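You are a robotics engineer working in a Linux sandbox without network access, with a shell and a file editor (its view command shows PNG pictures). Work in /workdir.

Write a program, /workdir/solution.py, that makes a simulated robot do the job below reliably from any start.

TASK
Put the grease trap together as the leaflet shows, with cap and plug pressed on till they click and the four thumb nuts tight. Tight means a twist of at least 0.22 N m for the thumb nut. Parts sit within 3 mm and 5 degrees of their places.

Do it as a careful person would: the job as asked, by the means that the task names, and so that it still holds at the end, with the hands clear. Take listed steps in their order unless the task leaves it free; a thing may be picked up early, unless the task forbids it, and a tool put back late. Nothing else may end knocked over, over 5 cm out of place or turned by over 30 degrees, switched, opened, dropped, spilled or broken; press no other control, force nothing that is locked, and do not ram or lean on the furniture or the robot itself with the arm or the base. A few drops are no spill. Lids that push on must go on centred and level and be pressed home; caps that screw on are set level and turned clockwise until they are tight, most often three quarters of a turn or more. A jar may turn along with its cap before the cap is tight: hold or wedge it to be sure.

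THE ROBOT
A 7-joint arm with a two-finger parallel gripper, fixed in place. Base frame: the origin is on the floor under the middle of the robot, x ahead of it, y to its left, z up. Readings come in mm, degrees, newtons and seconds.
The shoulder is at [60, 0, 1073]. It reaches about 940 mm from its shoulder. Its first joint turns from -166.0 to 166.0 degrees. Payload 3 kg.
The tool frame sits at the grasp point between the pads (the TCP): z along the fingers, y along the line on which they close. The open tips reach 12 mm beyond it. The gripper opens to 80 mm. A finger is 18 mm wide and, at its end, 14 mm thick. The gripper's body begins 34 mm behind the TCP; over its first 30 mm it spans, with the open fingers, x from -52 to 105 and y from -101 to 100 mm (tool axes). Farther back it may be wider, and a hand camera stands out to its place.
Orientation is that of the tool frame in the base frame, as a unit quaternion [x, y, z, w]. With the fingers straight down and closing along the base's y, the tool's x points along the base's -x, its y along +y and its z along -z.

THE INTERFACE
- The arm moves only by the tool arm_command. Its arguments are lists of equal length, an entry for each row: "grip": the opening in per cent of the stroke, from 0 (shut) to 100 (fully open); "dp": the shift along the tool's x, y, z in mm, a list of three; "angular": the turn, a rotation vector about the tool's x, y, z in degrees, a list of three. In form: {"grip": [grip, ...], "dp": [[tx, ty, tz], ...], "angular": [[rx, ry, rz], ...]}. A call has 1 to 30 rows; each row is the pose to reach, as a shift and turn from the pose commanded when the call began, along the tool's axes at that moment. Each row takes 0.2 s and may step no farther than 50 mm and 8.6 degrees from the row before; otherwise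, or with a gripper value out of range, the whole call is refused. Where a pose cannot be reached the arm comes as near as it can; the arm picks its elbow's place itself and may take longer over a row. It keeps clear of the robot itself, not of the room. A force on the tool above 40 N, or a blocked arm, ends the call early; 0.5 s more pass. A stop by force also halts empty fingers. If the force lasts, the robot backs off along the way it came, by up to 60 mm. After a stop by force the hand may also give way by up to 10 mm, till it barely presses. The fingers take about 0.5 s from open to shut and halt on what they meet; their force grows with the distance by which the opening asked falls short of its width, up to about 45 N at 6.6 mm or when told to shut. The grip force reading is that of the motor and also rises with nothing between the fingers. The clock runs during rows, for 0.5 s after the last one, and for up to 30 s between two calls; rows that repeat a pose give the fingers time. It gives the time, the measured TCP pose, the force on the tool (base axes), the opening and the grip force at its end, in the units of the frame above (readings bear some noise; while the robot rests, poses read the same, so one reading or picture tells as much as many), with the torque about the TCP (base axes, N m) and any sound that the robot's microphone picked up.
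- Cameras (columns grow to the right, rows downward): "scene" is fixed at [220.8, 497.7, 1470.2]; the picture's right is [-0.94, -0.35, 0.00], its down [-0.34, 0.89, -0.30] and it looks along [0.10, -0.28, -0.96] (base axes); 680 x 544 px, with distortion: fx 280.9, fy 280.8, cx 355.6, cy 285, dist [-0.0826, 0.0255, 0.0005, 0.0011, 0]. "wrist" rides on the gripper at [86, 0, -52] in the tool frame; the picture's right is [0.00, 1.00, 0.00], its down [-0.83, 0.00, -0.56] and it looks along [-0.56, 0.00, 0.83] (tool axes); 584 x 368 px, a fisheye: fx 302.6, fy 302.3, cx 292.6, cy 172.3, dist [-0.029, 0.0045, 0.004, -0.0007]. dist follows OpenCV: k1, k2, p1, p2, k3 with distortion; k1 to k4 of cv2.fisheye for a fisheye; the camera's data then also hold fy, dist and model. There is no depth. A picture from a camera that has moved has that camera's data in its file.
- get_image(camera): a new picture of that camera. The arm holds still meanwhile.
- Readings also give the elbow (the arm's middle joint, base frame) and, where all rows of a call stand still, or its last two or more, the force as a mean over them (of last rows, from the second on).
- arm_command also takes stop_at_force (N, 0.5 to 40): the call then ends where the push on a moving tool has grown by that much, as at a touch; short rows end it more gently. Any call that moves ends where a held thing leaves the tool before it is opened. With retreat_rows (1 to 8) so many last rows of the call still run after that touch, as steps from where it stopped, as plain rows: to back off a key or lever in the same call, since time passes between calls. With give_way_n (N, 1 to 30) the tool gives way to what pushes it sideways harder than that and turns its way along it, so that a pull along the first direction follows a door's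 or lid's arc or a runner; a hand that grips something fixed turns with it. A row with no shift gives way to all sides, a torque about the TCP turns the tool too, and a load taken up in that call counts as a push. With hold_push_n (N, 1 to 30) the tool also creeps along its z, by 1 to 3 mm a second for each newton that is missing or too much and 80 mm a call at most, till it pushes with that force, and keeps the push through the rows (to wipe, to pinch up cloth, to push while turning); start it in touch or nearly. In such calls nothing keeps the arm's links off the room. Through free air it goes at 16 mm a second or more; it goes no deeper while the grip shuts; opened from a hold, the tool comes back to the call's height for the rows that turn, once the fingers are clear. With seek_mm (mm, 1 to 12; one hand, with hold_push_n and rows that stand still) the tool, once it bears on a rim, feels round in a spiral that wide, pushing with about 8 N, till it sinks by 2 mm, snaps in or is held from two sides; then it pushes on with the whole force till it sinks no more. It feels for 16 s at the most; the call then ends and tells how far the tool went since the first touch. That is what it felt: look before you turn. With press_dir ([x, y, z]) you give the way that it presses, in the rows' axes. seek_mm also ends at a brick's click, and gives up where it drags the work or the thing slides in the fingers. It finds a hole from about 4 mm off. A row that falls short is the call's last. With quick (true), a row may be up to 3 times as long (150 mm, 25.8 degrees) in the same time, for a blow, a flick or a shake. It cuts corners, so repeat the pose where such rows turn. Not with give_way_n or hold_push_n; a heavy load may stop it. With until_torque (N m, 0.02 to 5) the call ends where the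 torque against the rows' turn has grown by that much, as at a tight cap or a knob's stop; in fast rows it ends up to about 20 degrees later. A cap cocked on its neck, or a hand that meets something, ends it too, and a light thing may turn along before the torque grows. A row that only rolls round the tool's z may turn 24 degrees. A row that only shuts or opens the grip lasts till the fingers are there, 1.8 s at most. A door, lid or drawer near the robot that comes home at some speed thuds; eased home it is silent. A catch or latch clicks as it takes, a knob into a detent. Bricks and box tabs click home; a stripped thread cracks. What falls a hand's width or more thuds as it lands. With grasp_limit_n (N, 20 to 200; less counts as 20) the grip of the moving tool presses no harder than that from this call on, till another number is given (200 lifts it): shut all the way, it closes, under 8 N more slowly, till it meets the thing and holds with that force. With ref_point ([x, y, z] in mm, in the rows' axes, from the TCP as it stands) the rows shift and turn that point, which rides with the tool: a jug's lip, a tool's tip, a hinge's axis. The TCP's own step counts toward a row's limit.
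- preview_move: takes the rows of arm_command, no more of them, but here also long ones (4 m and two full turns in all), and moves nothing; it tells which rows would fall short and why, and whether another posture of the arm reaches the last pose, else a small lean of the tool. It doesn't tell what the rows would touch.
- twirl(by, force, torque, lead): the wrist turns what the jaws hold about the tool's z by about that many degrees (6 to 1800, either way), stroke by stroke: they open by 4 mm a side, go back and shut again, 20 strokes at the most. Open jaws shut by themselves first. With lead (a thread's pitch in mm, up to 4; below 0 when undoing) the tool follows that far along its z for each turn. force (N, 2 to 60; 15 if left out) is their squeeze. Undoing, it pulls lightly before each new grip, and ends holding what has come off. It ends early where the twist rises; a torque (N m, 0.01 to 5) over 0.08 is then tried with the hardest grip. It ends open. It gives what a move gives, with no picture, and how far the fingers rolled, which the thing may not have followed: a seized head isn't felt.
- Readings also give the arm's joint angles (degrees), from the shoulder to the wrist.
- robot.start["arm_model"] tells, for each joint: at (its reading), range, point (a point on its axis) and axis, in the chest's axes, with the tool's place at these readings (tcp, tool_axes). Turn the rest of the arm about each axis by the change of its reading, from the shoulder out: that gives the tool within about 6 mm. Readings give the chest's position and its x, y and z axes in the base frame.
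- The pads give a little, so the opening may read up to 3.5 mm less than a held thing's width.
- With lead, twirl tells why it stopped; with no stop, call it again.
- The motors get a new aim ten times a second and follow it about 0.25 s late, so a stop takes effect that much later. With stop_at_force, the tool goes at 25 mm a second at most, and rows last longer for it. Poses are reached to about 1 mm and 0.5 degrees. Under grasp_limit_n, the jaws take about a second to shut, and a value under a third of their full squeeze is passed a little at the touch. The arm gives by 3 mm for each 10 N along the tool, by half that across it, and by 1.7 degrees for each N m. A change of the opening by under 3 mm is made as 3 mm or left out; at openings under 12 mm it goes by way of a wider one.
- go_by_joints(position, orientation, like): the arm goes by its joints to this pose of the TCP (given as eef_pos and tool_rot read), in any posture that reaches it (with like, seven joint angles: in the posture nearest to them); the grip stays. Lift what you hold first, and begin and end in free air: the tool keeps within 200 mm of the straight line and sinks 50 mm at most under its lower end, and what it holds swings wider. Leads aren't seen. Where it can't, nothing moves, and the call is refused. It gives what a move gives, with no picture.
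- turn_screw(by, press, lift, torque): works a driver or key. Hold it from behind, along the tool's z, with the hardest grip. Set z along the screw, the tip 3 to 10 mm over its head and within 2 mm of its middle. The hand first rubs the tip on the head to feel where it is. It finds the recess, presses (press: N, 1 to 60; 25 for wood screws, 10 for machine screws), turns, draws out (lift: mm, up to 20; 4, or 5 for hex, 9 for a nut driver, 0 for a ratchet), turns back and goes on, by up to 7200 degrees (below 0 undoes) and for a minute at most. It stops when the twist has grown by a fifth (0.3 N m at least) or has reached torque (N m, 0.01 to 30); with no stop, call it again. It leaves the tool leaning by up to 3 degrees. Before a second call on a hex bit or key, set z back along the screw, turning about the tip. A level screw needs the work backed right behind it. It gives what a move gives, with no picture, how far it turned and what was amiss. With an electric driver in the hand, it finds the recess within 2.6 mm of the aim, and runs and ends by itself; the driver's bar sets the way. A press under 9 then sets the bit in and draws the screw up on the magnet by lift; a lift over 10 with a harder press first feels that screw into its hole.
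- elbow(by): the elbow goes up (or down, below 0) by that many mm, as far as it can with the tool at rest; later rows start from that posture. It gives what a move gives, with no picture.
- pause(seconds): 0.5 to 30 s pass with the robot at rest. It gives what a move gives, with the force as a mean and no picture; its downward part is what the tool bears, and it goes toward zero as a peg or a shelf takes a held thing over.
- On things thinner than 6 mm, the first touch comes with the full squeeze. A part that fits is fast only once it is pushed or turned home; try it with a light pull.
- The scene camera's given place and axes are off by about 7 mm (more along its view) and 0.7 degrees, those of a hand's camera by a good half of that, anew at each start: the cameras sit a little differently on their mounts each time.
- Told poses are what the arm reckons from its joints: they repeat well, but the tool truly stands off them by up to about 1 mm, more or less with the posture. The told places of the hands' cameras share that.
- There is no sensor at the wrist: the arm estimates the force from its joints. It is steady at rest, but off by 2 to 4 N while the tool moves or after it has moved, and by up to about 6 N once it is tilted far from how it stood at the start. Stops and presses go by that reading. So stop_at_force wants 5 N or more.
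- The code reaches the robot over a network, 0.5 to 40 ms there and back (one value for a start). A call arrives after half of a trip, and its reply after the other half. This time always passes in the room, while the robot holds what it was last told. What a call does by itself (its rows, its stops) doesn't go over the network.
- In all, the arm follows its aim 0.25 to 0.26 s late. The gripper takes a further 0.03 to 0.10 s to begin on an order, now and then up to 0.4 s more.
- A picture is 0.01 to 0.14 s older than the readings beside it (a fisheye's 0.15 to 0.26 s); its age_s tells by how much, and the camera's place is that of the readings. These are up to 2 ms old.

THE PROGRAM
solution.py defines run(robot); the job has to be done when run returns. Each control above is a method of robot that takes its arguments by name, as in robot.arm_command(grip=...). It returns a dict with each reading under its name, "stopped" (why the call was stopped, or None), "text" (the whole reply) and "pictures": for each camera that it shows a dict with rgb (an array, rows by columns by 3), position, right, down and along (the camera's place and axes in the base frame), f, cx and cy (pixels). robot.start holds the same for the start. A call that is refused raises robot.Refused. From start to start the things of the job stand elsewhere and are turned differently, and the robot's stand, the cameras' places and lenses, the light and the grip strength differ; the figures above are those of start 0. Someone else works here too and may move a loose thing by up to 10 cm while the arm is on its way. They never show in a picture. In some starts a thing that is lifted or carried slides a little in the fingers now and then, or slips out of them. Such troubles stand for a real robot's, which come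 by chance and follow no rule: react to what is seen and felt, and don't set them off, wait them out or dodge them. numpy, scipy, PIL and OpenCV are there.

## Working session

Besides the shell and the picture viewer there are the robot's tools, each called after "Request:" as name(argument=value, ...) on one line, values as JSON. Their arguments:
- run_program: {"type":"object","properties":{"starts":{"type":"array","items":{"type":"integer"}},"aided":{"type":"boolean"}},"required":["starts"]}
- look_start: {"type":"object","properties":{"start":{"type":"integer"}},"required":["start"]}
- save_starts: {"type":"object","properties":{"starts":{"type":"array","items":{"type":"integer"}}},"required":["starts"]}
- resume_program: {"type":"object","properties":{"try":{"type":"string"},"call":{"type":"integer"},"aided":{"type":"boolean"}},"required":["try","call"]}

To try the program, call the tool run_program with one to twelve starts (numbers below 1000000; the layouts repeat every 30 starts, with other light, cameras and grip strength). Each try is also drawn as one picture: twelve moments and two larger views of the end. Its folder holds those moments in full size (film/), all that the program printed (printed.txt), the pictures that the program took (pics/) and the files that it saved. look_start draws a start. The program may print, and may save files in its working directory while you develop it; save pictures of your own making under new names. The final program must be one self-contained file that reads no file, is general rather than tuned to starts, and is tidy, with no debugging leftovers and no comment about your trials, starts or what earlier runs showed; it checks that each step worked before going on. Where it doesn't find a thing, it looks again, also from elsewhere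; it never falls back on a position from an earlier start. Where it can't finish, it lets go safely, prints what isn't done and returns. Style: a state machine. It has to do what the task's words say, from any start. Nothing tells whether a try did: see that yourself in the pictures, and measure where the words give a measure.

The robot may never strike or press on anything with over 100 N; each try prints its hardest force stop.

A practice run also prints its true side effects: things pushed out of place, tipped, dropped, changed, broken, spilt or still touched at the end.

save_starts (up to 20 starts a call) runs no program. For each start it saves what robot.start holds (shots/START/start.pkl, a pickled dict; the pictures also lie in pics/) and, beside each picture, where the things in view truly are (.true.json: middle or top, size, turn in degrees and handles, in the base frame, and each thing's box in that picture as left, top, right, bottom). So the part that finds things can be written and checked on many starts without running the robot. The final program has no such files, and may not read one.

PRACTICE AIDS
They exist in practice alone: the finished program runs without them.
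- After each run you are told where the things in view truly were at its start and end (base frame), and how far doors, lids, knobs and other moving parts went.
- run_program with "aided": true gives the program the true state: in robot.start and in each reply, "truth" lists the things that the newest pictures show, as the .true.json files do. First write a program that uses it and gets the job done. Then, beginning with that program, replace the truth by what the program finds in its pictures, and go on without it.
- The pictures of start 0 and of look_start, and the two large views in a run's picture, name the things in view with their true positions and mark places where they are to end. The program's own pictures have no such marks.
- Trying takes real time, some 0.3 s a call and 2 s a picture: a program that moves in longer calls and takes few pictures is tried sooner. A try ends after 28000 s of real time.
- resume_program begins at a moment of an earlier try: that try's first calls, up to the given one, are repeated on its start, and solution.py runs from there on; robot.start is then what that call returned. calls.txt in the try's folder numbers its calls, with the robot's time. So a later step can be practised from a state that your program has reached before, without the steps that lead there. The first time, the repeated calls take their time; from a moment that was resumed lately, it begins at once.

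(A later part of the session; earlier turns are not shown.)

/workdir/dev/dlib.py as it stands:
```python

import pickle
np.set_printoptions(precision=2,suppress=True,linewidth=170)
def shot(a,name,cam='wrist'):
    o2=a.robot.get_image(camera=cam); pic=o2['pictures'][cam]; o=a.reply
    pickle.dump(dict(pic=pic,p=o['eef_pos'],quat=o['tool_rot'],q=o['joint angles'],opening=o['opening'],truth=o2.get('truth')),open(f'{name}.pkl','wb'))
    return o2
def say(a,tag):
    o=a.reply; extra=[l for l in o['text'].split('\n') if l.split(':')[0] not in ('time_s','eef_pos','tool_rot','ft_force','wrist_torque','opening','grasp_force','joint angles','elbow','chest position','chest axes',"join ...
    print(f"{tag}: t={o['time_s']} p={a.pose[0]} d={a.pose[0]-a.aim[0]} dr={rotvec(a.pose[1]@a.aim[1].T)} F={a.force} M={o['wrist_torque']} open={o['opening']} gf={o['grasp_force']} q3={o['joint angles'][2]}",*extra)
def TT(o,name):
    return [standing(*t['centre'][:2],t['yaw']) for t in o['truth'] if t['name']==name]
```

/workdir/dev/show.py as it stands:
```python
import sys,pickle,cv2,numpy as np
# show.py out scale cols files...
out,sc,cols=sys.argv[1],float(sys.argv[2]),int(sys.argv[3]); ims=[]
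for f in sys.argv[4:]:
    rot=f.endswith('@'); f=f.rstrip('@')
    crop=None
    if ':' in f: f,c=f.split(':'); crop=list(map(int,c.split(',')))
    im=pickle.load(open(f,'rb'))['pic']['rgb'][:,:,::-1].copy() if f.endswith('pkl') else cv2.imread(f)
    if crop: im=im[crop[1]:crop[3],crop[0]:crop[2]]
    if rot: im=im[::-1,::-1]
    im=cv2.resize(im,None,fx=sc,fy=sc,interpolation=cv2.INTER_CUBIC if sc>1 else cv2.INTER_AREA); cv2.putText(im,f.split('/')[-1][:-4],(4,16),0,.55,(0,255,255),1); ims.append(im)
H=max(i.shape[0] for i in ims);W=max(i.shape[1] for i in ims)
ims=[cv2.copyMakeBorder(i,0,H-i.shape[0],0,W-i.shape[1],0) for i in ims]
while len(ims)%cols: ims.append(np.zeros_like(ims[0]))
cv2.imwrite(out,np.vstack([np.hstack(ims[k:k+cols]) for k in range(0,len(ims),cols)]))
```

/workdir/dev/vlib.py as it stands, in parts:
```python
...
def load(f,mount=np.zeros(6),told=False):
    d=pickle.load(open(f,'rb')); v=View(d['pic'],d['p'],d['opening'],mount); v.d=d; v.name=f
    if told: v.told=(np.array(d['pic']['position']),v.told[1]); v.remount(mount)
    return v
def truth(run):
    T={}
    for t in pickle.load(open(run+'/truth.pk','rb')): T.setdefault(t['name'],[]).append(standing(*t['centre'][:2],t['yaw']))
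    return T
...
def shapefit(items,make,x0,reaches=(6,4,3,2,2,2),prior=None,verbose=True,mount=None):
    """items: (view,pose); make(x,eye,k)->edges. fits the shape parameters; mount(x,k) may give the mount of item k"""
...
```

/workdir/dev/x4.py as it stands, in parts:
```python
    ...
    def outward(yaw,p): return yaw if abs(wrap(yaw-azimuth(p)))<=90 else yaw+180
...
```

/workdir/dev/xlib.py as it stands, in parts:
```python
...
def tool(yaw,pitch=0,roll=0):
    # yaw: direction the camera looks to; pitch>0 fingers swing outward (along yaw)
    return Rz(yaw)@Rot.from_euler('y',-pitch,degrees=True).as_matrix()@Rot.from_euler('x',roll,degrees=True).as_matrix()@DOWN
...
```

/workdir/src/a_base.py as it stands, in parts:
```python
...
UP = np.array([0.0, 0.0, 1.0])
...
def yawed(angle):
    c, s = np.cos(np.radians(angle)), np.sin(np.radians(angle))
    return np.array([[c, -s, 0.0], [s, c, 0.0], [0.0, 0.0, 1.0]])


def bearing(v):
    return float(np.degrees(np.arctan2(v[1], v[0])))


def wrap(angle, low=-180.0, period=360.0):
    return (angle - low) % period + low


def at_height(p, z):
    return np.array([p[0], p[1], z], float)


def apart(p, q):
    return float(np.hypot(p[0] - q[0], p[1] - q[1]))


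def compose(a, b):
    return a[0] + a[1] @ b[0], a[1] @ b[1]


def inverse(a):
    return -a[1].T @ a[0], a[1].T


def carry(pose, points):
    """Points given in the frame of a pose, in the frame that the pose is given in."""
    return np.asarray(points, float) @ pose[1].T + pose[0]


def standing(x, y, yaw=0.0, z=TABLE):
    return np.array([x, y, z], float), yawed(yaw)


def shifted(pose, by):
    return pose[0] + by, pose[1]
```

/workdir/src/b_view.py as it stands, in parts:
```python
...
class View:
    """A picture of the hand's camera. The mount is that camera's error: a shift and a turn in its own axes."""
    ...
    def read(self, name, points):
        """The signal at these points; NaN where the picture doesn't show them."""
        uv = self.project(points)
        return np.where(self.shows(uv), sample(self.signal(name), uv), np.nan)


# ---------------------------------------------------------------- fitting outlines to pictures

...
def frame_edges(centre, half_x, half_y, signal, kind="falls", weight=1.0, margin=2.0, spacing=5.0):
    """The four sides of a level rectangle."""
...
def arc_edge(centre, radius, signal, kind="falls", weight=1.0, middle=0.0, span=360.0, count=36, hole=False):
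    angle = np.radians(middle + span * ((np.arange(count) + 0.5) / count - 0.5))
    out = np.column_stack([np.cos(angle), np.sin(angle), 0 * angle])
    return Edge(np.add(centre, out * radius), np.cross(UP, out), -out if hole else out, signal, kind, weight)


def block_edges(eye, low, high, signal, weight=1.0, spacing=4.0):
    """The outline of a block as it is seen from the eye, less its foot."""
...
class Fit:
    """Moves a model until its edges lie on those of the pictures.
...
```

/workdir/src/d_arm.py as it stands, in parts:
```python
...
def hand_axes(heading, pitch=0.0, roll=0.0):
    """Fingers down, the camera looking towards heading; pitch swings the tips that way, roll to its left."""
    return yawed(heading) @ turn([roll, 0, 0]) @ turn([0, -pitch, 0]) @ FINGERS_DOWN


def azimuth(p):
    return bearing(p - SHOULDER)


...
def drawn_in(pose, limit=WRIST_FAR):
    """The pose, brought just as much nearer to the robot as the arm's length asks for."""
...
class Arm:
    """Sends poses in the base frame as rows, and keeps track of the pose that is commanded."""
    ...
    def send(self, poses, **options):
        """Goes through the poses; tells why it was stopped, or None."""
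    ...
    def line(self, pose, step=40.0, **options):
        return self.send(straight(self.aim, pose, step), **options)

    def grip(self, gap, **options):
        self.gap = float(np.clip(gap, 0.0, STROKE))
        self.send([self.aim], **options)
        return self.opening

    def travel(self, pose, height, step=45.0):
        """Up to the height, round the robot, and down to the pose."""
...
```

```bash
cd /workdir && cat > dev/g5.py <<'E'
exec(open('dev/vlib.py').read())
names='hx hy sx sy r px pr z ix iy iw ih ox oy ow oh hl hw hz rx ry sock sz sR sr'.split()
x0=[137,110,79.3,97,4.5,-87,12.3,6,-117,-44.5,14.8,9,111,-44.5,17.8,9,38,6.5,33., 134.4,79.5,99,37,23,19]; N=len(x0); prior=[5]*N
def lid_make(x,eye):
    hx,hy,sx,sy,r,px,pr,z=x[:8]
    es=frame_edges((0,0,z),hx,hy,'light','jumps',margin=16,spacing=8)
    es=[e for e in es if (eye-e.points.mean(0))@e.outward[0]<0]
    for a in (-1,1):
        for b in (-1,1): es.append(arc_edge((a*sx,b*sy,z),r,'dark',count=10))
    es.append(arc_edge((px,0,z),pr,'dark',count=14))
    es+=frame_edges((x[8],x[9],z),x[10],x[11],'red',margin=1,spacing=3)+frame_edges((x[12],x[13],z),x[14],x[15],'blue',margin=1,spacing=3)
    es+=block_edges(eye,(-x[16],-x[17],z),(x[16],x[17],x[18]),'dark')
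    return es
def trap_make(x,eye):
    es=frame_edges((0,0,151),x[19],x[20],'light','ridge',margin=6)
    c=np.array([x[21],0,x[22]]); k=(151-37)/(eye[2]-37); q=c+(eye-c)*k
    if abs(q[0])<115 and abs(q[1])<60: es+=[arc_edge(c,x[23],'blue',middle=bearing(c-eye),span=170,count=20),arc_edge(c,x[24],'blue',hole=True,middle=bearing(eye-c),span=150,count=16)]
    return es
items=[];kind=[];runs=[]
for j,s in enumerate((33,34,39)):
    R=f'runs/008_start{s}/'; T=truth(R); trap,mount=pickle.load(open(R+'cal.pk','rb')); lid=T['trap lid'][0]
    x0+=list(mount)+[0]*6; prior+=[4,4,6,.5,.5,.5, .5,.5,.5, .5,.5,.5]
    for f in sorted(glob.glob(R+'*.pkl')):
        v=load(f,mount)
        for kd,pose,mk in ((0,T['grease trap'][0],trap_make),(1,lid,lid_make)):
            if apart(v.eye,pose[0])>260: continue
            ft=Fit([v],lambda e:mk(np.array(x0),e),pose,(3,3,0,0,0,1),(4,3,2))
            if ft.support>.6 and ft.shown>.6:
                items.append((load(f,mount),pose)); kind.append(kd); runs.append(j); print(f[5:],kd,'%.2f %.2f'%(ft.support,ft.shown),ft.change[[0,1,5]],v.tool[0][2])
def make(x,eye,k):
    es=(trap_make,lid_make)[kind[k]](x,eye); o=N+12*runs[k]+6+3*kind[k]
    for e in es: e.points=carry(standing(*x[o:o+3],0),e.points)
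    return es
x=shapefit(items,make,x0,(4,3,2,2),prior,False,mount=lambda x,k:x[N+12*runs[k]:][:6])
print(dict(zip(names,np.round(x[:N],2).tolist()))); print(x[N:].reshape(-1,12))
E
python3 dev/g5.py
```

```text
008_start33/f2.pkl 1 0.96 0.91 [-0.82  2.23 -0.48] 1050.5
008_start33/lid0.pkl 1 0.99 1.00 [ 0.66  1.71 -0.55] 979.9
008_start33/nut1.pkl 1 1.00 0.94 [ 0.67  3.27 -0.5 ] 959.9
008_start33/t0.pkl 0 0.85 1.00 [ 0.52  0.24 -0.68] 1059.9
008_start33/t1.pkl 0 0.89 0.91 [ 0.84  0.2  -0.81] 1059.8
008_start33/t2.pkl 0 0.85 1.00 [ 0.6   0.37 -0.82] 1059.3
008_start34/f1.pkl 0 0.82 0.70 [-0.18  0.55 -0.23] 1050.0
008_start34/f2.pkl 1 1.00 1.00 [ 1.93 -0.81  0.3 ] 1049.9
008_start34/lid0.pkl 1 0.98 1.00 [ 1.25 -1.2   0.35] 979.7
008_start34/nut0.pkl 1 0.92 0.97 [ 1.63 -0.43  0.32] 1039.7
008_start34/t0.pkl 0 0.91 0.93 [ 0.18  0.16 -0.26] 1059.6
008_start34/t1.pkl 0 0.93 1.00 [ 0.08 -0.02 -0.18] 1059.8
008_start34/t2.pkl 0 0.94 0.93 [ 0.11  0.06 -0.25] 1059.6
008_start39/lid0.pkl 1 1.00 1.00 [-0.43 -1.75  0.03] 979.3
008_start39/r40.pkl 0 0.87 0.99 [ 1.26 -0.91 -0.38] 1079.6
008_start39/r70.pkl 1 1.00 1.00 [ 0.28 -3.05  0.09] 1079.9
008_start39/t0.pkl 0 0.84 0.92 [ 0.75 -0.42 -0.27] 1059.6
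008_start39/t1.pkl 0 0.86 1.00 [ 0.98 -0.45 -0.39] 1059.6
008_start39/t2.pkl 0 0.91 0.93 [ 0.7  -0.34 -0.25] 1059.5
{'hx': 139.34, 'hy': 111.23, 'sx': 80.08, 'sy': 98.19, 'r': 4.46, 'px': -88.03, 'pr': 12.43, 'z': 3.56, 'ix': -118.3, 'iy': -45.1, 'iw': 15.0, 'ih': 9.32, 'ox': 112.07, 'oy': -44.98, 'ow': 18.12, 'oh': 9.13, 'hl': 38.68, 'hw': 6.99, 'hz': 29.89, 'rx': 134.46, 'ry': 79.57, 'sock': 99.03, 'sz': 36.47, 'sR': 22.79, 'sr': 18.55}
[[-2.18 -0.16  6.83 -0.04  0.13 -0.24  0.52  0.24 -0.48 -0.27  0.83 -0.24]
 [ 2.33  1.16  5.08 -0.35  0.29 -0.19  0.08  0.1  -0.11  0.2   0.02  0.39]
 [-2.57 -2.38  7.66 -0.33  0.12 -0.16  0.75 -0.43 -0.08  0.29 -0.25  0.3 ]]
```

```bash
cd /workdir && python3 - <<'E'
import pickle,json
for s in (33,34,39):
    for t in pickle.load(open(f'runs/008_start{s}/truth.pk','rb')):
        if 'lid' in t['name'] or s==33: print(s,t)
E
python3 - <<'E'
import json
d=json.load(open('/workdir/shots/6/pics/000_scene.true.json'))
L=[v for v in d.values() if isinstance(v,list)][0]
for t in L: print(t['name'],t['centre'],t['yaw'])
E
```

```text
33 {'name': 'grease trap', 'centre': [546.0, 510.0, 828.0], 'size': [328.0, 222.0, 176.0], 'yaw': -136.0, 'tilt': 0, 'foot_top_z': [740.0, 916.0]}
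33 {'name': 'screen plate', 'centre': [752.0, 322.0, 817.0], 'size': [154.0, 4.0, 139.0], 'yaw': -48.0, 'tilt': 0, 'foot_top_z': [748.0, 887.0]}
33 {'name': 'weir plate', 'centre': [696.0, 271.0, 817.0], 'size': [154.0, 4.0, 139.0], 'yaw': -48.0, 'tilt': 0, 'foot_top_z': [748.0, 887.0]}
33 {'name': 'scum plate', 'centre': [724.0, 296.0, 817.0], 'size': [154.0, 4.0, 139.0], 'yaw': -48.0, 'tilt': 0, 'foot_top_z': [748.0, 887.0]}
33 {'name': 'strainer basket', 'centre': [594.0, 249.0, 779.0], 'size': [73.0, 148.0, 78.0], 'yaw': 48.0, 'tilt': 0, 'foot_top_z': [740.0, 818.0]}
33 {'name': 'dip pipe', 'centre': [636.0, 36.0, 799.0], 'size': [36.0, 36.0, 118.0], 'yaw': -96.0, 'tilt': 0, 'foot_top_z': [740.0, 858.0]}
33 {'name': 'trap lid', 'centre': [197.0, 735.0, 756.0], 'size': [274.0, 220.0, 33.0], 'yaw': -126.0, 'tilt': 0, 'foot_top_z': [740.0, 773.0]}
33 {'name': 'nylon washer', 'centre': [385.0, 377.0, 744.0], 'size': [26.0, 25.0, 9.0], 'yaw': 48.0, 'tilt': 0, 'foot_top_z': [740.0, 749.0]}
33 {'name': 'nylon washer', 'centre': [648.0, 117.0, 744.0], 'size': [26.0, 25.0, 9.0], 'yaw': 162.0, 'tilt': 0, 'foot_top_z': [740.0, 749.0]}
33 {'name': 'nylon washer', 'centre': [504.0, 164.0, 744.0], 'size': [26.0, 25.0, 9.0], 'yaw': 105.0, 'tilt': 0, 'foot_top_z': [740.0, 749.0]}
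33 {'name': 'nylon washer', 'centre': [572.0, 152.0, 744.0], 'size': [26.0, 25.0, 9.0], 'yaw': 42.0, 'tilt': 0, 'foot_top_z': [740.0, 749.0]}
33 {'name': 'pipe cap', 'centre': [390.0, 295.0, 753.0], 'size': [40.0, 40.0, 26.0], 'yaw': 132.0, 'tilt': 0, 'foot_top_z': [740.0, 766.0]}
33 {'name': 'sampling plug', 'centre': [472.0, 225.0, 752.0], 'size': [38.0, 38.0, 24.0], 'yaw': -7.0, 'tilt': 0, 'foot_top_z': [740.0, 764.0]}
33 {'name': 'thumb nut', 'centre': [113.0, 538.0, 753.0], 'size': [36.0, 36.0, 26.0], 'yaw': -149.0, 'tilt': 0, 'foot_top_z': [740.0, 766.0]}
33 {'name': 'thumb nut', 'centre': [278.0, 566.0, 753.0], 'size': [36.0, 36.0, 26.0], 'yaw': -108.0, 'tilt': 0, 'foot_top_z': [740.0, 766.0]}
33 {'name': 'thumb nut', 'centre': [241.0, 501.0, 753.0], 'size': [36.0, 36.0, 26.0], 'yaw': 104.0, 'tilt': 0, 'foot_top_z': [740.0, 766.0]}
34 {'name': 'trap lid', 'centre': [19.0, 797.0, 756.0], 'size': [274.0, 220.0, 33.0], 'yaw': -37.0, 'tilt': 0, 'foot_top_z': [740.0, 773.0]}
39 {'name': 'trap lid', 'centre': [175.0, 520.0, 756.0], 'size': [274.0, 220.0, 33.0], 'yaw': 18.0, 'tilt': 0, 'foot_top_z': [740.0, 773.0]}
grease trap [460.0, 460.0, 828.0] -45.0
screen plate [776.0, 273.0, 817.0] -49.0
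weir plate [718.0, 223.0, 817.0] -49.0
scum plate [747.0, 248.0, 817.0] -49.0
strainer basket [593.0, 203.0, 779.0] 41.0
dip pipe [560.0, 98.0, 799.0] -68.0
trap lid [150.0, 703.0, 756.0] -116.0
nylon washer [280.0, 320.0, 744.0] 134.0
nylon washer [298.0, 365.0, 744.0] 28.0
nylon washer [386.0, 330.0, 744.0] 153.0
nylon washer [697.0, 407.0, 744.0] 38.0
pipe cap [650.0, 60.0, 753.0] -43.0
sampling plug [399.0, 170.0, 752.0] -50.0
thumb nut [276.0, 417.0, 753.0] 124.0
thumb nut [317.0, 280.0, 753.0] 23.0
thumb nut [451.0, 248.0, 753.0] 142.0
```

```bash
cd /workdir && cat > dev/x5.py <<'E'
def trap_model(eye): return frame_edges((0,0,151),134.4,79.5,'light','ridge',margin=6)
def lid_model(eye):
    z=3.5; es=frame_edges((0,0,z),139.2,111.2,'light','jumps',margin=16,spacing=8)
    es+=[arc_edge((a*80,b*98,z),4.5,'dark',count=10) for a in (-1,1) for b in (-1,1)]+[arc_edge((-88,0,z),12.4,'dark',count=14)]
    es+=frame_edges((-118.2,-45,z),15,9.2,'red',margin=1,spacing=3)+frame_edges((112,-45,z),18,9.2,'blue',margin=1,spacing=3)
    return es
def run(robot):
    a=Arm(robot); S=robot.start
    def view(name,mount):
        o=shot(a,name); return View(o['pictures']['wrist'],a.pose[0],a.opening,mount)
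    trap=TT(S,'grease trap')[0]; az=azimuth(trap[0]); vs=[]
    for i,(h,z) in enumerate(((90,1060),(-90,1060),(0,1060),(0,960))):
        a.travel(drawn_in((at_height(trap[0]-yawed(az+h)[:,0]*(60 if z>1000 else 0),z),hand_axes(az+h)),712),1050); vs.append(view(f't{i}',np.zeros(6)))
    f=Fit(vs,trap_model,trap,(9,9,0,0,0,3),(10,6,4,3,2),mount=np.zeros(6)); trap=f.pose; mount=f.change[6:]; ty=bearing(trap[1][:,0]); print(trap[0],ty,mount)
    pickle.dump((trap,mount),open('cal.pk','wb'))
    def outward(yaw,p): return yaw if abs(wrap(yaw-azimuth(p)))<=90 else yaw+180
    def pick(n,name,z,hf,gap,hi=1050,k=0,at=None):
        t=TT(S,name)[k] if at is None else at
        for j in range(2):
            a.gap=gap; a.travel((at_height(t[0],z+50),hand_axes(hf(t))),hi if j==0 else 0); o=shot(a,n+'_pre')
            c=TT(o,name); t2=min(c,key=lambda c:apart(c[0],t[0])) if c else t
            if apart(t2[0],t[0])<2 or apart(t2[0],t[0])>110: break
            print('MOVED',name,t2[0]-t[0]); t=t2
        p=at_height(t[0],z); h=hf(t)
        a.line((p,hand_axes(h)),15); a.send([a.aim]*2); a.grip(0); say(a,n+' grip'); shot(a,n+'_grip'); off=a.pose[0]-p
        a.line(shifted(a.aim,UP*30),10); a.send([a.aim]*3); shot(a,n+'_lift')
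        return t
    def put(name,p,h,above,hi=1050,f=7):
        a.travel((p+UP*above,hand_axes(h)),hi); say(a,name+' above'); shot(a,name+'_above')
        a.line((p-UP*6,hand_axes(h)),6,stop_at_force=f); say(a,name+' stop'); a.send([a.aim]*3); say(a,name+' down'); shot(a,name+'_down')
    def leave(n,name,gap):
        a.grip(gap); a.line(shifted(a.aim,UP*70),20); a.send([a.aim]*2); o=shot(a,n+'_after')
        for t in o['truth']:
            q=carry(inverse(trap),t['centre'])
            if abs(q[0])<140 and abs(q[1])<115 and name==t['name']: print('   ',t['name'],q,t['foot_top_z'],t['yaw'],t['tilt'])
    for name,x in (('screen plate',-46.5),('weir plate',6),('scum plate',58)):
        n=name[:4]
        pick(n,name,880,lambda t:outward(bearing(t[1][:,0]),t[0]),18)
        put(n,carry(trap,(x,0,135)),outward(ty+90,trap[0]),165,1060); leave(n,name,18)
    pick('bask','strainer basket',812,lambda t:outward(bearing(t[1][:,1]),t[0]),30)
    put('bask',carry(trap,(-92.6,0,125)),outward(ty+90,trap[0]),120); leave('bask','strainer basket',30)
    hp=ty+(0 if abs(wrap(ty-az-45))<130 else 180)
    pick('pipe','dip pipe',860,lambda t:azimuth(t[0]),56)
    put('pipe',carry(trap,(99,0,152)),hp,150); leave('pipe','dip pipe',44)
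    pick('cap','pipe cap',770,lambda t:azimuth(t[0]),60)
    put('cap',carry(trap,(99,0,152)),hp,60); leave('cap','pipe cap',50)
    a.grip(0); a.line((carry(trap,(99,0,170)),hand_axes(hp)),15);a.line((carry(trap,(99,0,148)),hand_axes(hp)),2,stop_at_force=32); say(a,'cap press'); leave('cap2','pipe cap',0)
    def lidh(t):
        y=bearing(t[1][:,0]); return y if abs(wrap(y-azimuth(t[0])-45))<140 and abs(wrap(ty-az-45))<140 else y+180
    t=pick('lid','trap lid',762,lidh,35); v=view('lid_hand',mount)
    f=Fit([v],lid_model,shifted(t,UP*30),(5,5,3,2,2,3)); print('lid fit',f.change[:6],f.support,f.shown)
    held=compose(inverse(a.pose),f.pose); goal=compose(shifted(trap,UP*151),inverse(held))
    a.travel(shifted(goal,UP*40),1000); say(a,'lid above'); v=view('lid_above',mount)
    f=Fit([v],lid_model,compose(a.pose,held),(5,5,3,2,2,3)); print('lid fit',f.change[:6],f.support,f.shown)
    a.line(shifted(goal,-UP*4),4,stop_at_force=7); say(a,'lid stop'); print(goal[0]); shot(a,'lid_down'); leave('lid','trap lid',35)
    pick('plug','sampling plug',757,lambda t:azimuth(t[0]),58,1000)
    put('plug',carry(trap,(-88,0,160)),outward(ty+90,trap[0]),50,1000)
    a.line(shifted(a.aim,-UP*20),2,stop_at_force=32); say(a,'plug press'); leave('plug','sampling plug',50)
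    for k,(x,y) in enumerate(((80,-98),(-80,-98))):
        pick(f'washer{k}','nylon washer',753,lambda t:azimuth(t[0]),44,1000,k)
        put(f'washer{k}',carry(trap,(x,y,165)),az,45,1000); leave(f'washer{k}','nylon washer',36)
    for k,(x,y) in enumerate(((80,-98),(-80,-98))):
        pick(f'nut{k}','thumb nut',760,lambda t:azimuth(t[0]),56,1000,k+1)
        put(f'nut{k}',carry(trap,(x,y,185)),az,45,1000)
        for j in range(3):
            a.read(robot.twirl(by=1080,force=20,torque=0.3,lead=1.25)); a.aim=a.pose; say(a,f'twirl{j}'); o=shot(a,f'nut{k}_tw{j}')
            print([ (t['centre'],t['foot_top_z'],t['yaw'],t['tilt']) for t in o['truth'] if t['name']=='thumb nut' and t['centre'][2]>850])
        leave(f'nut{k}','thumb nut',50)
E
cat src/a_base.py src/b_view.py src/d_arm.py dev/dlib.py dev/x5.py > solution.py
```

```text
(no output)
```

Request:
run_program(starts=[36], aided=true)

```text
start 36: the program ran to its end; ended at 559 s after 269 calls; force stops 1, the hardest at 40 N; side effects: none; picture: runs/010_start36/film.png
truly, at the start (base frame, mm): grease trap middle [460.0, 460.0, 828.0], turned -45.0 degrees; screen plate middle [776.0, 273.0, 817.0], turned -49.0 degrees; weir plate middle [718.0, 223.0, 817.0], turned -49.0 degrees; scum plate middle [747.0, 248.0, 817.0], turned -49.0 degrees; strainer basket middle [593.0, 203.0, 779.0], turned 41.0 degrees; dip pipe middle [560.0, 98.0, 799.0], turned -68.0 degrees; trap lid middle [150.0, 703.0, 756.0], turned -116.0 degrees; nylon washer middle [280.0, 320.0, 744.0], turned 134.0 degrees; nylon washer middle [298.0, 365.0, 744.0], turned 28.0 degrees; nylon washer middle [386.0, 330.0, 744.0], turned 153.0 degrees; nylon washer middle [697.0, 407.0, 744.0], turned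 38.0 degrees; pipe cap middle [650.0, 60.0, 753.0], turned -43.0 degrees; sampling plug middle [399.0, 170.0, 752.0], turned -50.0 degrees; thumb nut middle [276.0, 417.0, 753.0], turned 124.0 degrees; thumb nut middle [317.0, 280.0, 753.0], turned 23.0 degrees; thumb nut middle [451.0, 248.0, 753.0], turned 142.0 degrees
truly, at the end (base frame, mm): grease trap middle [460.0, 459.0, 828.0], turned -45.0 degrees; trap lid middle [459.0, 459.0, 909.0], turned -45.0 degrees; nylon washer middle [447.0, 333.0, 901.0], turned 128.0 degrees; nylon washer middle [333.0, 447.0, 901.0], turned 20.0 degrees; nylon washer middle [386.0, 330.0, 744.0], turned 153.0 degrees; nylon washer middle [697.0, 407.0, 744.0], turned 38.0 degrees; sampling plug middle [397.0, 521.0, 904.0], turned -30.0 degrees; thumb nut middle [276.0, 417.0, 753.0], turned 124.0 degrees; thumb nut middle [472.0, 363.0, 910.0], turned -58.0 degrees; thumb nut middle [334.0, 446.0, 919.0], turned 141.0 degrees; thumb nut middle [474.0, 186.0, 753.0], turned 62.0 degrees; grease trap leaflet middle [467.0, 827.0, 873.0], turned -47.0 degrees
1.5  0.2  1.9] M=[-0.09, -0.05, 0.22] open=0.0 gf=0.1 q3=-46.2 mean force: [-1.41, 0.21, 1.82] stops so far: 1, the hardest at 40 N fingers rolled: 0.0 strokes: 0 stopped: the jaws are shut, and hold nothing
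[([472.0, 363.0, 910.0], [897.0, 923.0], -58.0, 180)]
    thumb nut [ 77.48 -59.39 170.  ] [897.0, 923.0] -58.0 180
nut1 grip: t=374.5 p=[450.5 247.2 759.9] d=[-0.5 -0.8 -0.1] dr=[0.   0.   0.02] F=[-0.4  1.4  1.6] M=[-0.14, -0.06, 0.26] open=34.2 gf=36.3 q3=-23.5 mean force: [-0.31, 1.31, 1.49] stops so far: 1, the hardest at 40 N
nut1 above: t=380.8 p=[333.  446.5 969.7] d=[-0.24 -0.38 -0.3 ] dr=[0.01 0.26 0.04] F=[0.3 0.1 2.7] M=[-0.11, -0.03, 0.17] open=34.1 gf=35.0 q3=-32.1 mean force: [0.17, 0.33, 1.88] stops so far: 1, the hardest at 40 N
nut1 stop: t=383.4 p=[333.3 446.3 933.4] d=[0. 0. 0.] dr=[0. 0. 0.] F=[-0.7  1.6  2. ] M=[-0.15, -0.11, 0.2] open=34.1 gf=35.5 q3=-35.7 stops so far: 1, the hardest at 40 N stopped in row 10: the force on the tool changed by as much as was asked; the commanded pose now lies on the row's line, as far along as the tool got
nut1 down: t=384.5 p=[333.3 446.3 933.4] d=[0. 0. 0.] dr=[ 0.05 -0.1  -0.  ] F=[-0.4  2.   1.4] M=[-0.18, -0.12, 0.21] open=34.1 gf=35.3 q3=-35.7 mean force: [-0.38, 1.97, 1.53] stops so far: 1, the hardest at 40 N
twirl0: t=452.5 p=[333.6 447.  931.3] d=[0. 0. 0.] dr=[0. 0. 0.] F=[-0.3  1.6  1.1] M=[-0.2, -0.1, 0.27] open=52.5 gf=0.0 q3=-53.6 mean force: [-0.44, 1.42, 1.23] stops so far: 1, the hardest at 40 N fingers rolled: 1020.0 strokes: 7
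[([472.0, 363.0, 910.0], [897.0, 923.0], -58.0, 180), ([334.0, 447.0, 923.0], [910.0, 936.0], -146.0, 0)]
twirl1: t=518.6 p=[333.4 447.2 928.5] d=[0. 0. 0.] dr=[0. 0. 0.] F=[-0.6  2.1  0.7] M=[-0.17, -0.03, 0.11] open=52.5 gf=0.1 q3=-51.7 mean force: [-0.81, 1.91, 0.5] stops so far: 1, the hardest at 40 N fingers rolled: 900.0 strokes: 6
[([472.0, 363.0, 910.0], [897.0, 923.0], -58.0, 180), ([334.0, 446.0, 920.0], [907.0, 933.0], 34.0, 0)]
twirl2: t=555.0 p=[333.6 447.1 927.7] d=[0. 0. 0.] dr=[0. 0. 0.] F=[-1.4  0.  -0.2] M=[-0.13, -0.18, 0.37] open=52.5 gf=0.1 q3=-16.5 mean force: [-1.48, 0.02, -0.23] stops so far: 1, the hardest at 40 N fingers rolled: 235.0 strokes: 4 stopped: the twist at the wrist rose to the torque asked for
[([472.0, 363.0, 910.0], [897.0, 923.0], -58.0, 180), ([334.0, 446.0, 919.0], [906.0, 932.0], 141.0, 0)]
    thumb nut [ 77.48 -59.39 170.  ] [897.0, 923.0] -58.0 180
    thumb nut [-78.84 -98.08 179.  ] [906.0, 932.0] 141.0 0
```

```bash
cd /workdir && sed -e 's/ M=\[[^]]*\]//' -e 's/ mean force: \[[^]]*\]//' -e 's/the commanded pose.*//' -e 's/stops so far: 1, the hardest at 40 N//' -e 's/the force on the tool changed by as much as was asked/F/' runs/010_start36/printed.txt | grep -v '^scre\|^weir\|^scum' | cut -c1-250
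```

```text
[459.09 459.77 740.  ] -44.92663887190342 [-0.93 -0.42 -1.54 -0.02 -0.07  0.02]
    screen plate [-46.19  -0.55  78.  ] [748.0, 887.0] 45.0 0
    weir plate [ 6.84  0.09 78.  ] [748.0, 887.0] 45.0 0
    scum plate [57.76  0.03 78.  ] [748.0, 887.0] 45.0 0
bask grip: t=123.3 p=[592.3 203.4 811.3] d=[-0.7  0.4 -0.7] dr=[ 0.15  0.06 -0.13] F=[-0.5  0.5  1.2] open=12.0 gf=35.8 q3=-15.0
bask above: t=132.1 p=[393.  524.7 985.4] d=[-0.53 -0.46  0.4 ] dr=[-0.04  0.11 -0.15] F=[-1.1  1.1 -0.7] open=12.0 gf=36.5 q3=0.9
bask stop: t=138.5 p=[392.7 525.6 877.4] d=[0. 0. 0.] dr=[0. 0. 0.] F=[-2.8  0.1  4.9] open=12.0 gf=35.6 q3=1.4 stopped in row 4: F; 
bask down: t=139.6 p=[392.6 525.5 877.4] d=[-0.1 -0.1  0. ] dr=[0. 0. 0.] F=[-1.9 -0.2  1.9] open=12.0 gf=36.1 q3=1.4
    strainer basket [-93.57   0.22 105.  ] [806.0, 884.0] 135.0 0
pipe grip: t=152.9 p=[561.5  98.2 860. ] d=[1.5 0.2 0. ] dr=[-0.09 -0.24  0.05] F=[-0.9  1.3  0.9] open=34.6 gf=35.5 q3=-18.0
pipe above: t=162.2 p=[ 530.1  390.1 1042. ] d=[0.92 0.25 0.  ] dr=[0.15 0.06 0.11] F=[ 0.8  0.5 -0.6] open=34.6 gf=35.6 q3=-5.0
pipe stop: t=170.7 p=[529.9 390.5 887.1] d=[0.72 0.65 1.1 ] dr=[0.19 0.17 0.11] F=[-0.5  1.4  4.3] open=34.6 gf=35.7 q3=-2.9
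pipe down: t=171.8 p=[529.9 390.4 887. ] d=[0.72 0.55 1.  ] dr=[0.19 0.17 0.11] F=[-0.5  1.4  4.3] open=34.6 gf=36.0 q3=-2.9
    dip pipe [100.18  -0.03  86.  ] [767.0, 885.0] 56.0 1
cap grip: t=186.9 p=[652.3  60.4 769.7] d=[ 2.3  0.4 -0.3] dr=[0.11 0.12 0.38] F=[-0.4 -0.2  2.2] open=38.1 gf=36.1 q3=-17.6
cap above: t=197.5 p=[529.9 389.6 951.7] d=[ 0.72 -0.25 -0.3 ] dr=[-0.19 -0.17  0.26] F=[-1.1  0.6  0. ] open=38.1 gf=35.7 q3=-5.0
cap stop: t=201.5 p=[529.7 390.3 888.4] d=[0. 0. 0.] dr=[0. 0. 0.] F=[-1.8  2.2  1.5] open=38.1 gf=36.3 q3=-3.9 stopped in row 15: F; 
cap down: t=202.6 p=[529.9 390.2 888.5] d=[ 0.2 -0.1  0.1] dr=[ 0.   -0.   -0.11] F=[-1.8  2.3  1.3] open=38.1 gf=36.2 q3=-3.9
    pipe cap [102.3    0.68 132.  ] [858.0, 885.0] 87.0 1
cap press: t=212.3 p=[530.1 391.6 896.6] d=[0.92 1.75 8.6 ] dr=[ 0.64 -0.26 -0.1 ] F=[-3.2  0.2 17.3] open=0.0 gf=26.3 q3=-2.4
    pipe cap [101.6    1.39 132.  ] [858.0, 885.0] 87.0 1
lid grip: t=226.2 p=[150.2 704.  763.7] d=[0.2 1.  1.7] dr=[ 0.32 -0.07  0.01] F=[-3.2  3.1  1.1] open=16.0 gf=35.9 q3=17.0
lid fit [ 0.15  0.57  0.17 -0.29 -0.05 -0.27] 0.9743589743589743 0.35454545454545455
lid above: t=242.2 p=[458.7 460.2 954.1] d=[ 0.72 -0.09 -0.13] dr=[0.33 0.13 0.23] F=[-1.3  1.5 -4.6] open=16.0 gf=36.9 q3=-26.1
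lid fit [-0.02  0.06  0.01 -0.09 -0.11 -0.08] 0.9411862568977551 0.35454545454545455
lid stop: t=246.0 p=[459.  460.  915.9] d=[0. 0. 0.] dr=[0. 0. 0.] F=[ 0.5  1.3 -4.8] open=16.0 gf=35.9 q3=-24.6 stopped in row 15: F; 
[457.98 460.29 914.23]
    trap lid [  1.19   0.1  169.  ] [892.0, 925.0] -45.0 0
plug grip: t=258.4 p=[398.9 170.5 756.3] d=[-0.1  0.5 -0.7] dr=[ 0.14 -0.09  0.19] F=[-0.6  1.2  2.6] open=36.8 gf=36.2 q3=-14.8
plug above: t=266.2 p=[396. 522. 950.] d=[-0.78  0.09  0.  ] dr=[ 0.04 -0.11  0.06] F=[-0.9  1.8  0.4] open=36.8 gf=36.0 q3=-30.1
plug stop: t=269.0 p=[396.5 521.4 909.3] d=[0. 0. 0.] dr=[0. 0. 0.] F=[-2.2  0.9  1.3] open=36.8 gf=35.7 q3=-29.6 stopped in row 11: F; 
plug down: t=270.1 p=[396.3 522.4 909.5] d=[-0.2  1.   0.2] dr=[0. 0. 0.] F=[-1.3  0.6 -0.7] open=36.8 gf=35.3 q3=-29.5
plug press: t=273.0 p=[396.2 522.3 909.4] d=[0. 0. 0.] dr=[0. 0. 0.] F=[-2.1 -0.5  3.1] open=36.8 gf=36.2 q3=-29.1 stopped in row 11: F; 
    sampling plug [-87.91   0.21 164.  ] [892.0, 916.0] -31.0 0
washer0 grip: t=284.5 p=[279.7 320.1 752.3] d=[-0.3  0.1 -0.7] dr=[ 0.21 -0.15 -0.05] F=[0.5 1.4 4.6] open=24.5 gf=35.9 q3=-10.9
washer0 above: t=290.6 p=[446.7 333.5 949.1] d=[ 0.18 -0.39 -0.9 ] dr=[-0.05  0.1   0.19] F=[-1.2  1.3  0.6] open=24.5 gf=36.2 q3=-48.2
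washer0 stop: t=293.3 p=[446.7 333.4 909.3] d=[0. 0. 0.] dr=[0. 0. 0.] F=[-0.3  0.4  0.7] open=24.5 gf=35.9 q3=-47.5  stopped in row 11: the force on the tool passed its limit at 40 N (the readings are from after the stop); 
washer0 down: t=294.4 p=[446.8 333.4 909.4] d=[0.1 0.  0.1] dr=[0. 0. 0.] F=[-0.2  1.   0.6] open=24.5 gf=35.7 q3=-47.5 
    nylon washer [ 80.96 -98.29 162.  ] [897.0, 906.0] 127.0 0
washer1 grip: t=305.6 p=[297.8 365.1 753.5] d=[-0.2  0.1  0.5] dr=[-0.11  0.2  -0.18] F=[-0.6  1.5  2.6] open=24.6 gf=35.7 q3=-18.7 
washer1 above: t=311.1 p=[333.7 447.  950.5] d=[0.46 0.12 0.5 ] dr=[-0.05  0.1   0.04] F=[-1.4  1.2  0.3] open=24.6 gf=36.1 q3=-41.7 
washer1 stop: t=313.8 p=[333.4 447.1 910.2] d=[0. 0. 0.] dr=[0. 0. 0.] F=[-1.1  1.   2.7] open=24.5 gf=36.4 q3=-41.7  stopped in row 11: F; 
washer1 down: t=315.0 p=[333.5 447.2 910.3] d=[0.1 0.1 0.1] dr=[0. 0. 0.] F=[-0.9  2.1  1. ] open=24.5 gf=36.0 q3=-41.7 
    nylon washer [ 80.96 -98.29 162.  ] [897.0, 906.0] 127.0 0
    nylon washer [-80.26 -98.08 162.  ] [897.0, 906.0] 20.0 0
MOVED thumb nut [-4. -3.  0.]
nut0 grip: t=326.9 p=[312.8 277.3 759.5] d=[-0.2  0.3 -0.5] dr=[-0.05  0.1   0.05] F=[-1.2  0.7  2.1] open=33.9 gf=35.6 q3=-21.6 
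nut0 above: t=333.0 p=[447.2 333.  970.1] d=[ 0.68 -0.89  0.1 ] dr=[ 0.    0.   -0.07] F=[-1.7  0.8  1.9] open=26.1 gf=35.7 q3=-63.4 
nut0 stop: t=335.4 p=[444.7 334.8 940.5] d=[0. 0. 0.] dr=[0. 0. 0.] F=[-3.7  4.   1. ] open=25.9 gf=34.6 q3=-59.6  stopped in row 9: F; 
nut0 down: t=336.5 p=[444.7 334.8 940.5] d=[0. 0. 0.] dr=[0. 0. 0.] F=[-3.8  3.7  0.7] open=25.9 gf=35.2 q3=-59.6 
twirl0: t=358.7 p=[445.2 332.7 938.6] d=[0. 0. 0.] dr=[0. 0. 0.] F=[-1.4  0.3  1.9] open=0.0 gf=0.0 q3=-46.2  fingers rolled: 140.0 strokes: 2 stopped: the grip shut on nothing
[([472.0, 363.0, 910.0], [897.0, 923.0], -58.0, 180)]
twirl1: t=360.8 p=[445.2 332.7 938.6] d=[0. 0. 0.] dr=[0. 0. 0.] F=[-1.4  0.3  1.8] open=0.0 gf=0.0 q3=-46.2  fingers rolled: 0.0 strokes: 0 stopped: the jaws are shut, and hold nothing
[([472.0, 363.0, 910.0], [897.0, 923.0], -58.0, 180)]
twirl2: t=362.9 p=[445.2 332.7 938.6] d=[0. 0. 0.] dr=[0. 0. 0.] F=[-1.5  0.2  1.9] open=0.0 gf=0.1 q3=-46.2  fingers rolled: 0.0 strokes: 0 stopped: the jaws are shut, and hold nothing
[([472.0, 363.0, 910.0], [897.0, 923.0], -58.0, 180)]
    thumb nut [ 77.48 -59.39 170.  ] [897.0, 923.0] -58.0 180
nut1 grip: t=374.5 p=[450.5 247.2 759.9] d=[-0.5 -0.8 -0.1] dr=[0.   0.   0.02] F=[-0.4  1.4  1.6] open=34.2 gf=36.3 q3=-23.5 
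nut1 above: t=380.8 p=[333.  446.5 969.7] d=[-0.24 -0.38 -0.3 ] dr=[0.01 0.26 0.04] F=[0.3 0.1 2.7] open=34.1 gf=35.0 q3=-32.1 
nut1 stop: t=383.4 p=[333.3 446.3 933.4] d=[0. 0. 0.] dr=[0. 0. 0.] F=[-0.7  1.6  2. ] open=34.1 gf=35.5 q3=-35.7  stopped in row 10: F; 
nut1 down: t=384.5 p=[333.3 446.3 933.4] d=[0. 0. 0.] dr=[ 0.05 -0.1  -0.  ] F=[-0.4  2.   1.4] open=34.1 gf=35.3 q3=-35.7 
twirl0: t=452.5 p=[333.6 447.  931.3] d=[0. 0. 0.] dr=[0. 0. 0.] F=[-0.3  1.6  1.1] open=52.5 gf=0.0 q3=-53.6  fingers rolled: 1020.0 strokes: 7
[([472.0, 363.0, 910.0], [897.0, 923.0], -58.0, 180), ([334.0, 447.0, 923.0], [910.0, 936.0], -146.0, 0)]
twirl1: t=518.6 p=[333.4 447.2 928.5] d=[0. 0. 0.] dr=[0. 0. 0.] F=[-0.6  2.1  0.7] open=52.5 gf=0.1 q3=-51.7  fingers rolled: 900.0 strokes: 6
[([472.0, 363.0, 910.0], [897.0, 923.0], -58.0, 180), ([334.0, 446.0, 920.0], [907.0, 933.0], 34.0, 0)]
twirl2: t=555.0 p=[333.6 447.1 927.7] d=[0. 0. 0.] dr=[0. 0. 0.] F=[-1.4  0.  -0.2] open=52.5 gf=0.1 q3=-16.5  fingers rolled: 235.0 strokes: 4 stopped: the twist at the wrist rose to the torque asked for
[([472.0, 363.0, 910.0], [897.0, 923.0], -58.0, 180), ([334.0, 446.0, 919.0], [906.0, 932.0], 141.0, 0)]
    thumb nut [ 77.48 -59.39 170.  ] [897.0, 923.0] -58.0 180
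    thumb nut [-78.84 -98.08 179.  ] [906.0, 932.0] 141.0 0
```

View /workdir/runs/010_start36/film.png

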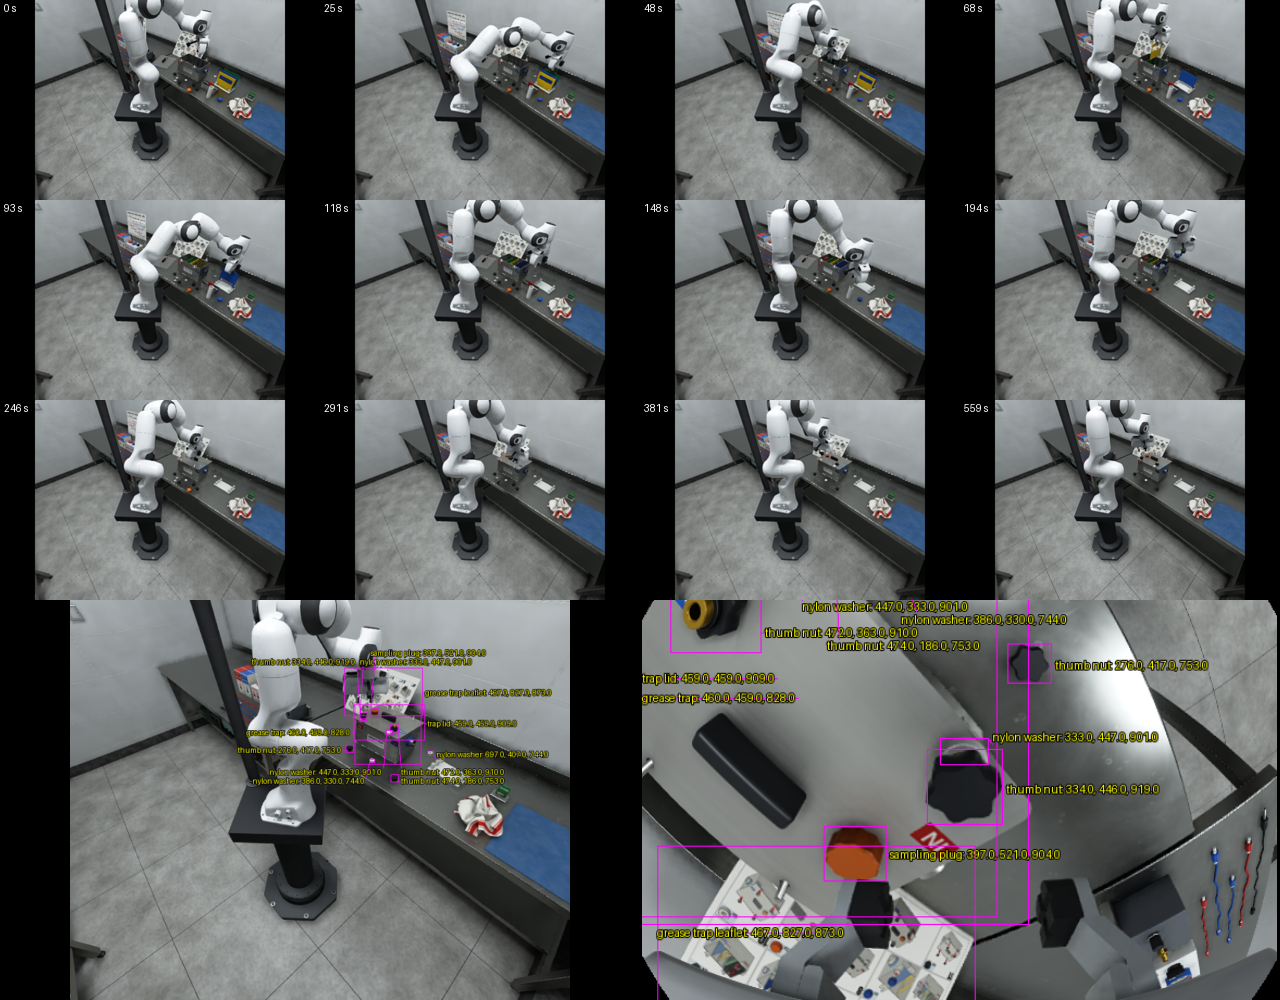

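```bash
cd /workdir && R=runs/010_start36; python3 - <<'E'
import pickle
for n in ('pipe_after','cap_above','cap_down','cap_after','cap2_after','nut0_pre','nut0_grip','nut0_lift','nut0_above','nut0_down','washer0_pre','washer0_lift','washer1_pre','washer1_lift'):
    d=pickle.load(open(f'runs/010_start36/{n}.pkl','rb')); k={'p':('pipe',),'c':('pipe',),'n':('nut',),'w':('nut',)}[n[0]]
    print(n,d['p'],[(t['name'][-4:],t['centre'],t['foot_top_z'],t['tilt']) for t in d['truth'] if any(a in t['name'] for a in k) and (abs(t['centre'][0]-d['p'][0])<60)])
E
python3 dev/show.py tmp/a.png 1.25 4 $R/{cap_pre,cap_lift,cap_above,cap_after,nut0_pre,nut0_lift,nut0_above,nut1_above,washer1_pre,washer1_lift,washer1_above,washer1_after,pipe_lift,plug_lift,plug_above,plug_after}.pkl:130,70,460,368
```

```text
pipe_after [529.5, 390.4, 955.4] [('pipe', [530.0, 389.0, 826.0], [767.0, 885.0], 1)]
cap_above [529.9, 389.6, 951.7] [('pipe', [530.0, 389.0, 826.0], [767.0, 885.0], 1), (' cap', [532.0, 388.0, 935.0], [922.0, 948.0], 0)]
cap_down [529.9, 390.2, 888.5] [('pipe', [530.0, 389.0, 807.0], [748.0, 867.0], 1), (' cap', [532.0, 388.0, 872.0], [858.0, 885.0], 1)]
cap_after [530.1, 389.7, 957.8] [('pipe', [530.0, 389.0, 807.0], [748.0, 867.0], 1), (' cap', [532.0, 388.0, 872.0], [858.0, 885.0], 1)]
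cap2_after [529.8, 389.4, 957.9] [('pipe', [530.0, 389.0, 807.0], [748.0, 867.0], 1), (' cap', [532.0, 389.0, 872.0], [858.0, 885.0], 1)]
nut0_pre [313.6, 277.4, 810.1] [(' nut', [276.0, 417.0, 753.0], [740.0, 766.0], 0), (' nut', [313.0, 277.0, 755.0], [726.0, 783.0], 57)]
nut0_grip [312.8, 277.3, 759.5] [(' nut', [276.0, 417.0, 753.0], [740.0, 766.0], 0), (' nut', [314.0, 276.0, 755.0], [726.0, 783.0], 58)]
nut0_lift [312.7, 276.8, 789.9] [(' nut', [276.0, 417.0, 753.0], [740.0, 766.0], 0), (' nut', [314.0, 275.0, 785.0], [757.0, 813.0], 58)]
nut0_above [447.2, 333.0, 970.1] [(' nut', [448.0, 335.0, 957.0], [929.0, 984.0], 78), (' nut', [451.0, 248.0, 753.0], [740.0, 766.0], 0)]
nut0_down [444.7, 334.8, 940.5] [(' nut', [446.0, 336.0, 927.0], [900.0, 955.0], 81), (' nut', [451.0, 248.0, 753.0], [740.0, 766.0], 0)]
washer0_pre [280.0, 319.6, 801.6] [(' nut', [276.0, 417.0, 753.0], [740.0, 766.0], 0), (' nut', [317.0, 280.0, 753.0], [740.0, 766.0], 0)]
washer0_lift [279.8, 320.0, 781.7] [(' nut', [276.0, 417.0, 753.0], [740.0, 766.0], 0), (' nut', [313.0, 277.0, 755.0], [726.0, 783.0], 57)]
washer1_pre [298.1, 365.3, 803.2] [(' nut', [276.0, 417.0, 753.0], [740.0, 766.0], 0), (' nut', [313.0, 277.0, 755.0], [726.0, 783.0], 57)]
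washer1_lift [298.2, 364.8, 783.4] [(' nut', [276.0, 417.0, 753.0], [740.0, 766.0], 0), (' nut', [313.0, 277.0, 755.0], [726.0, 783.0], 57)]
```

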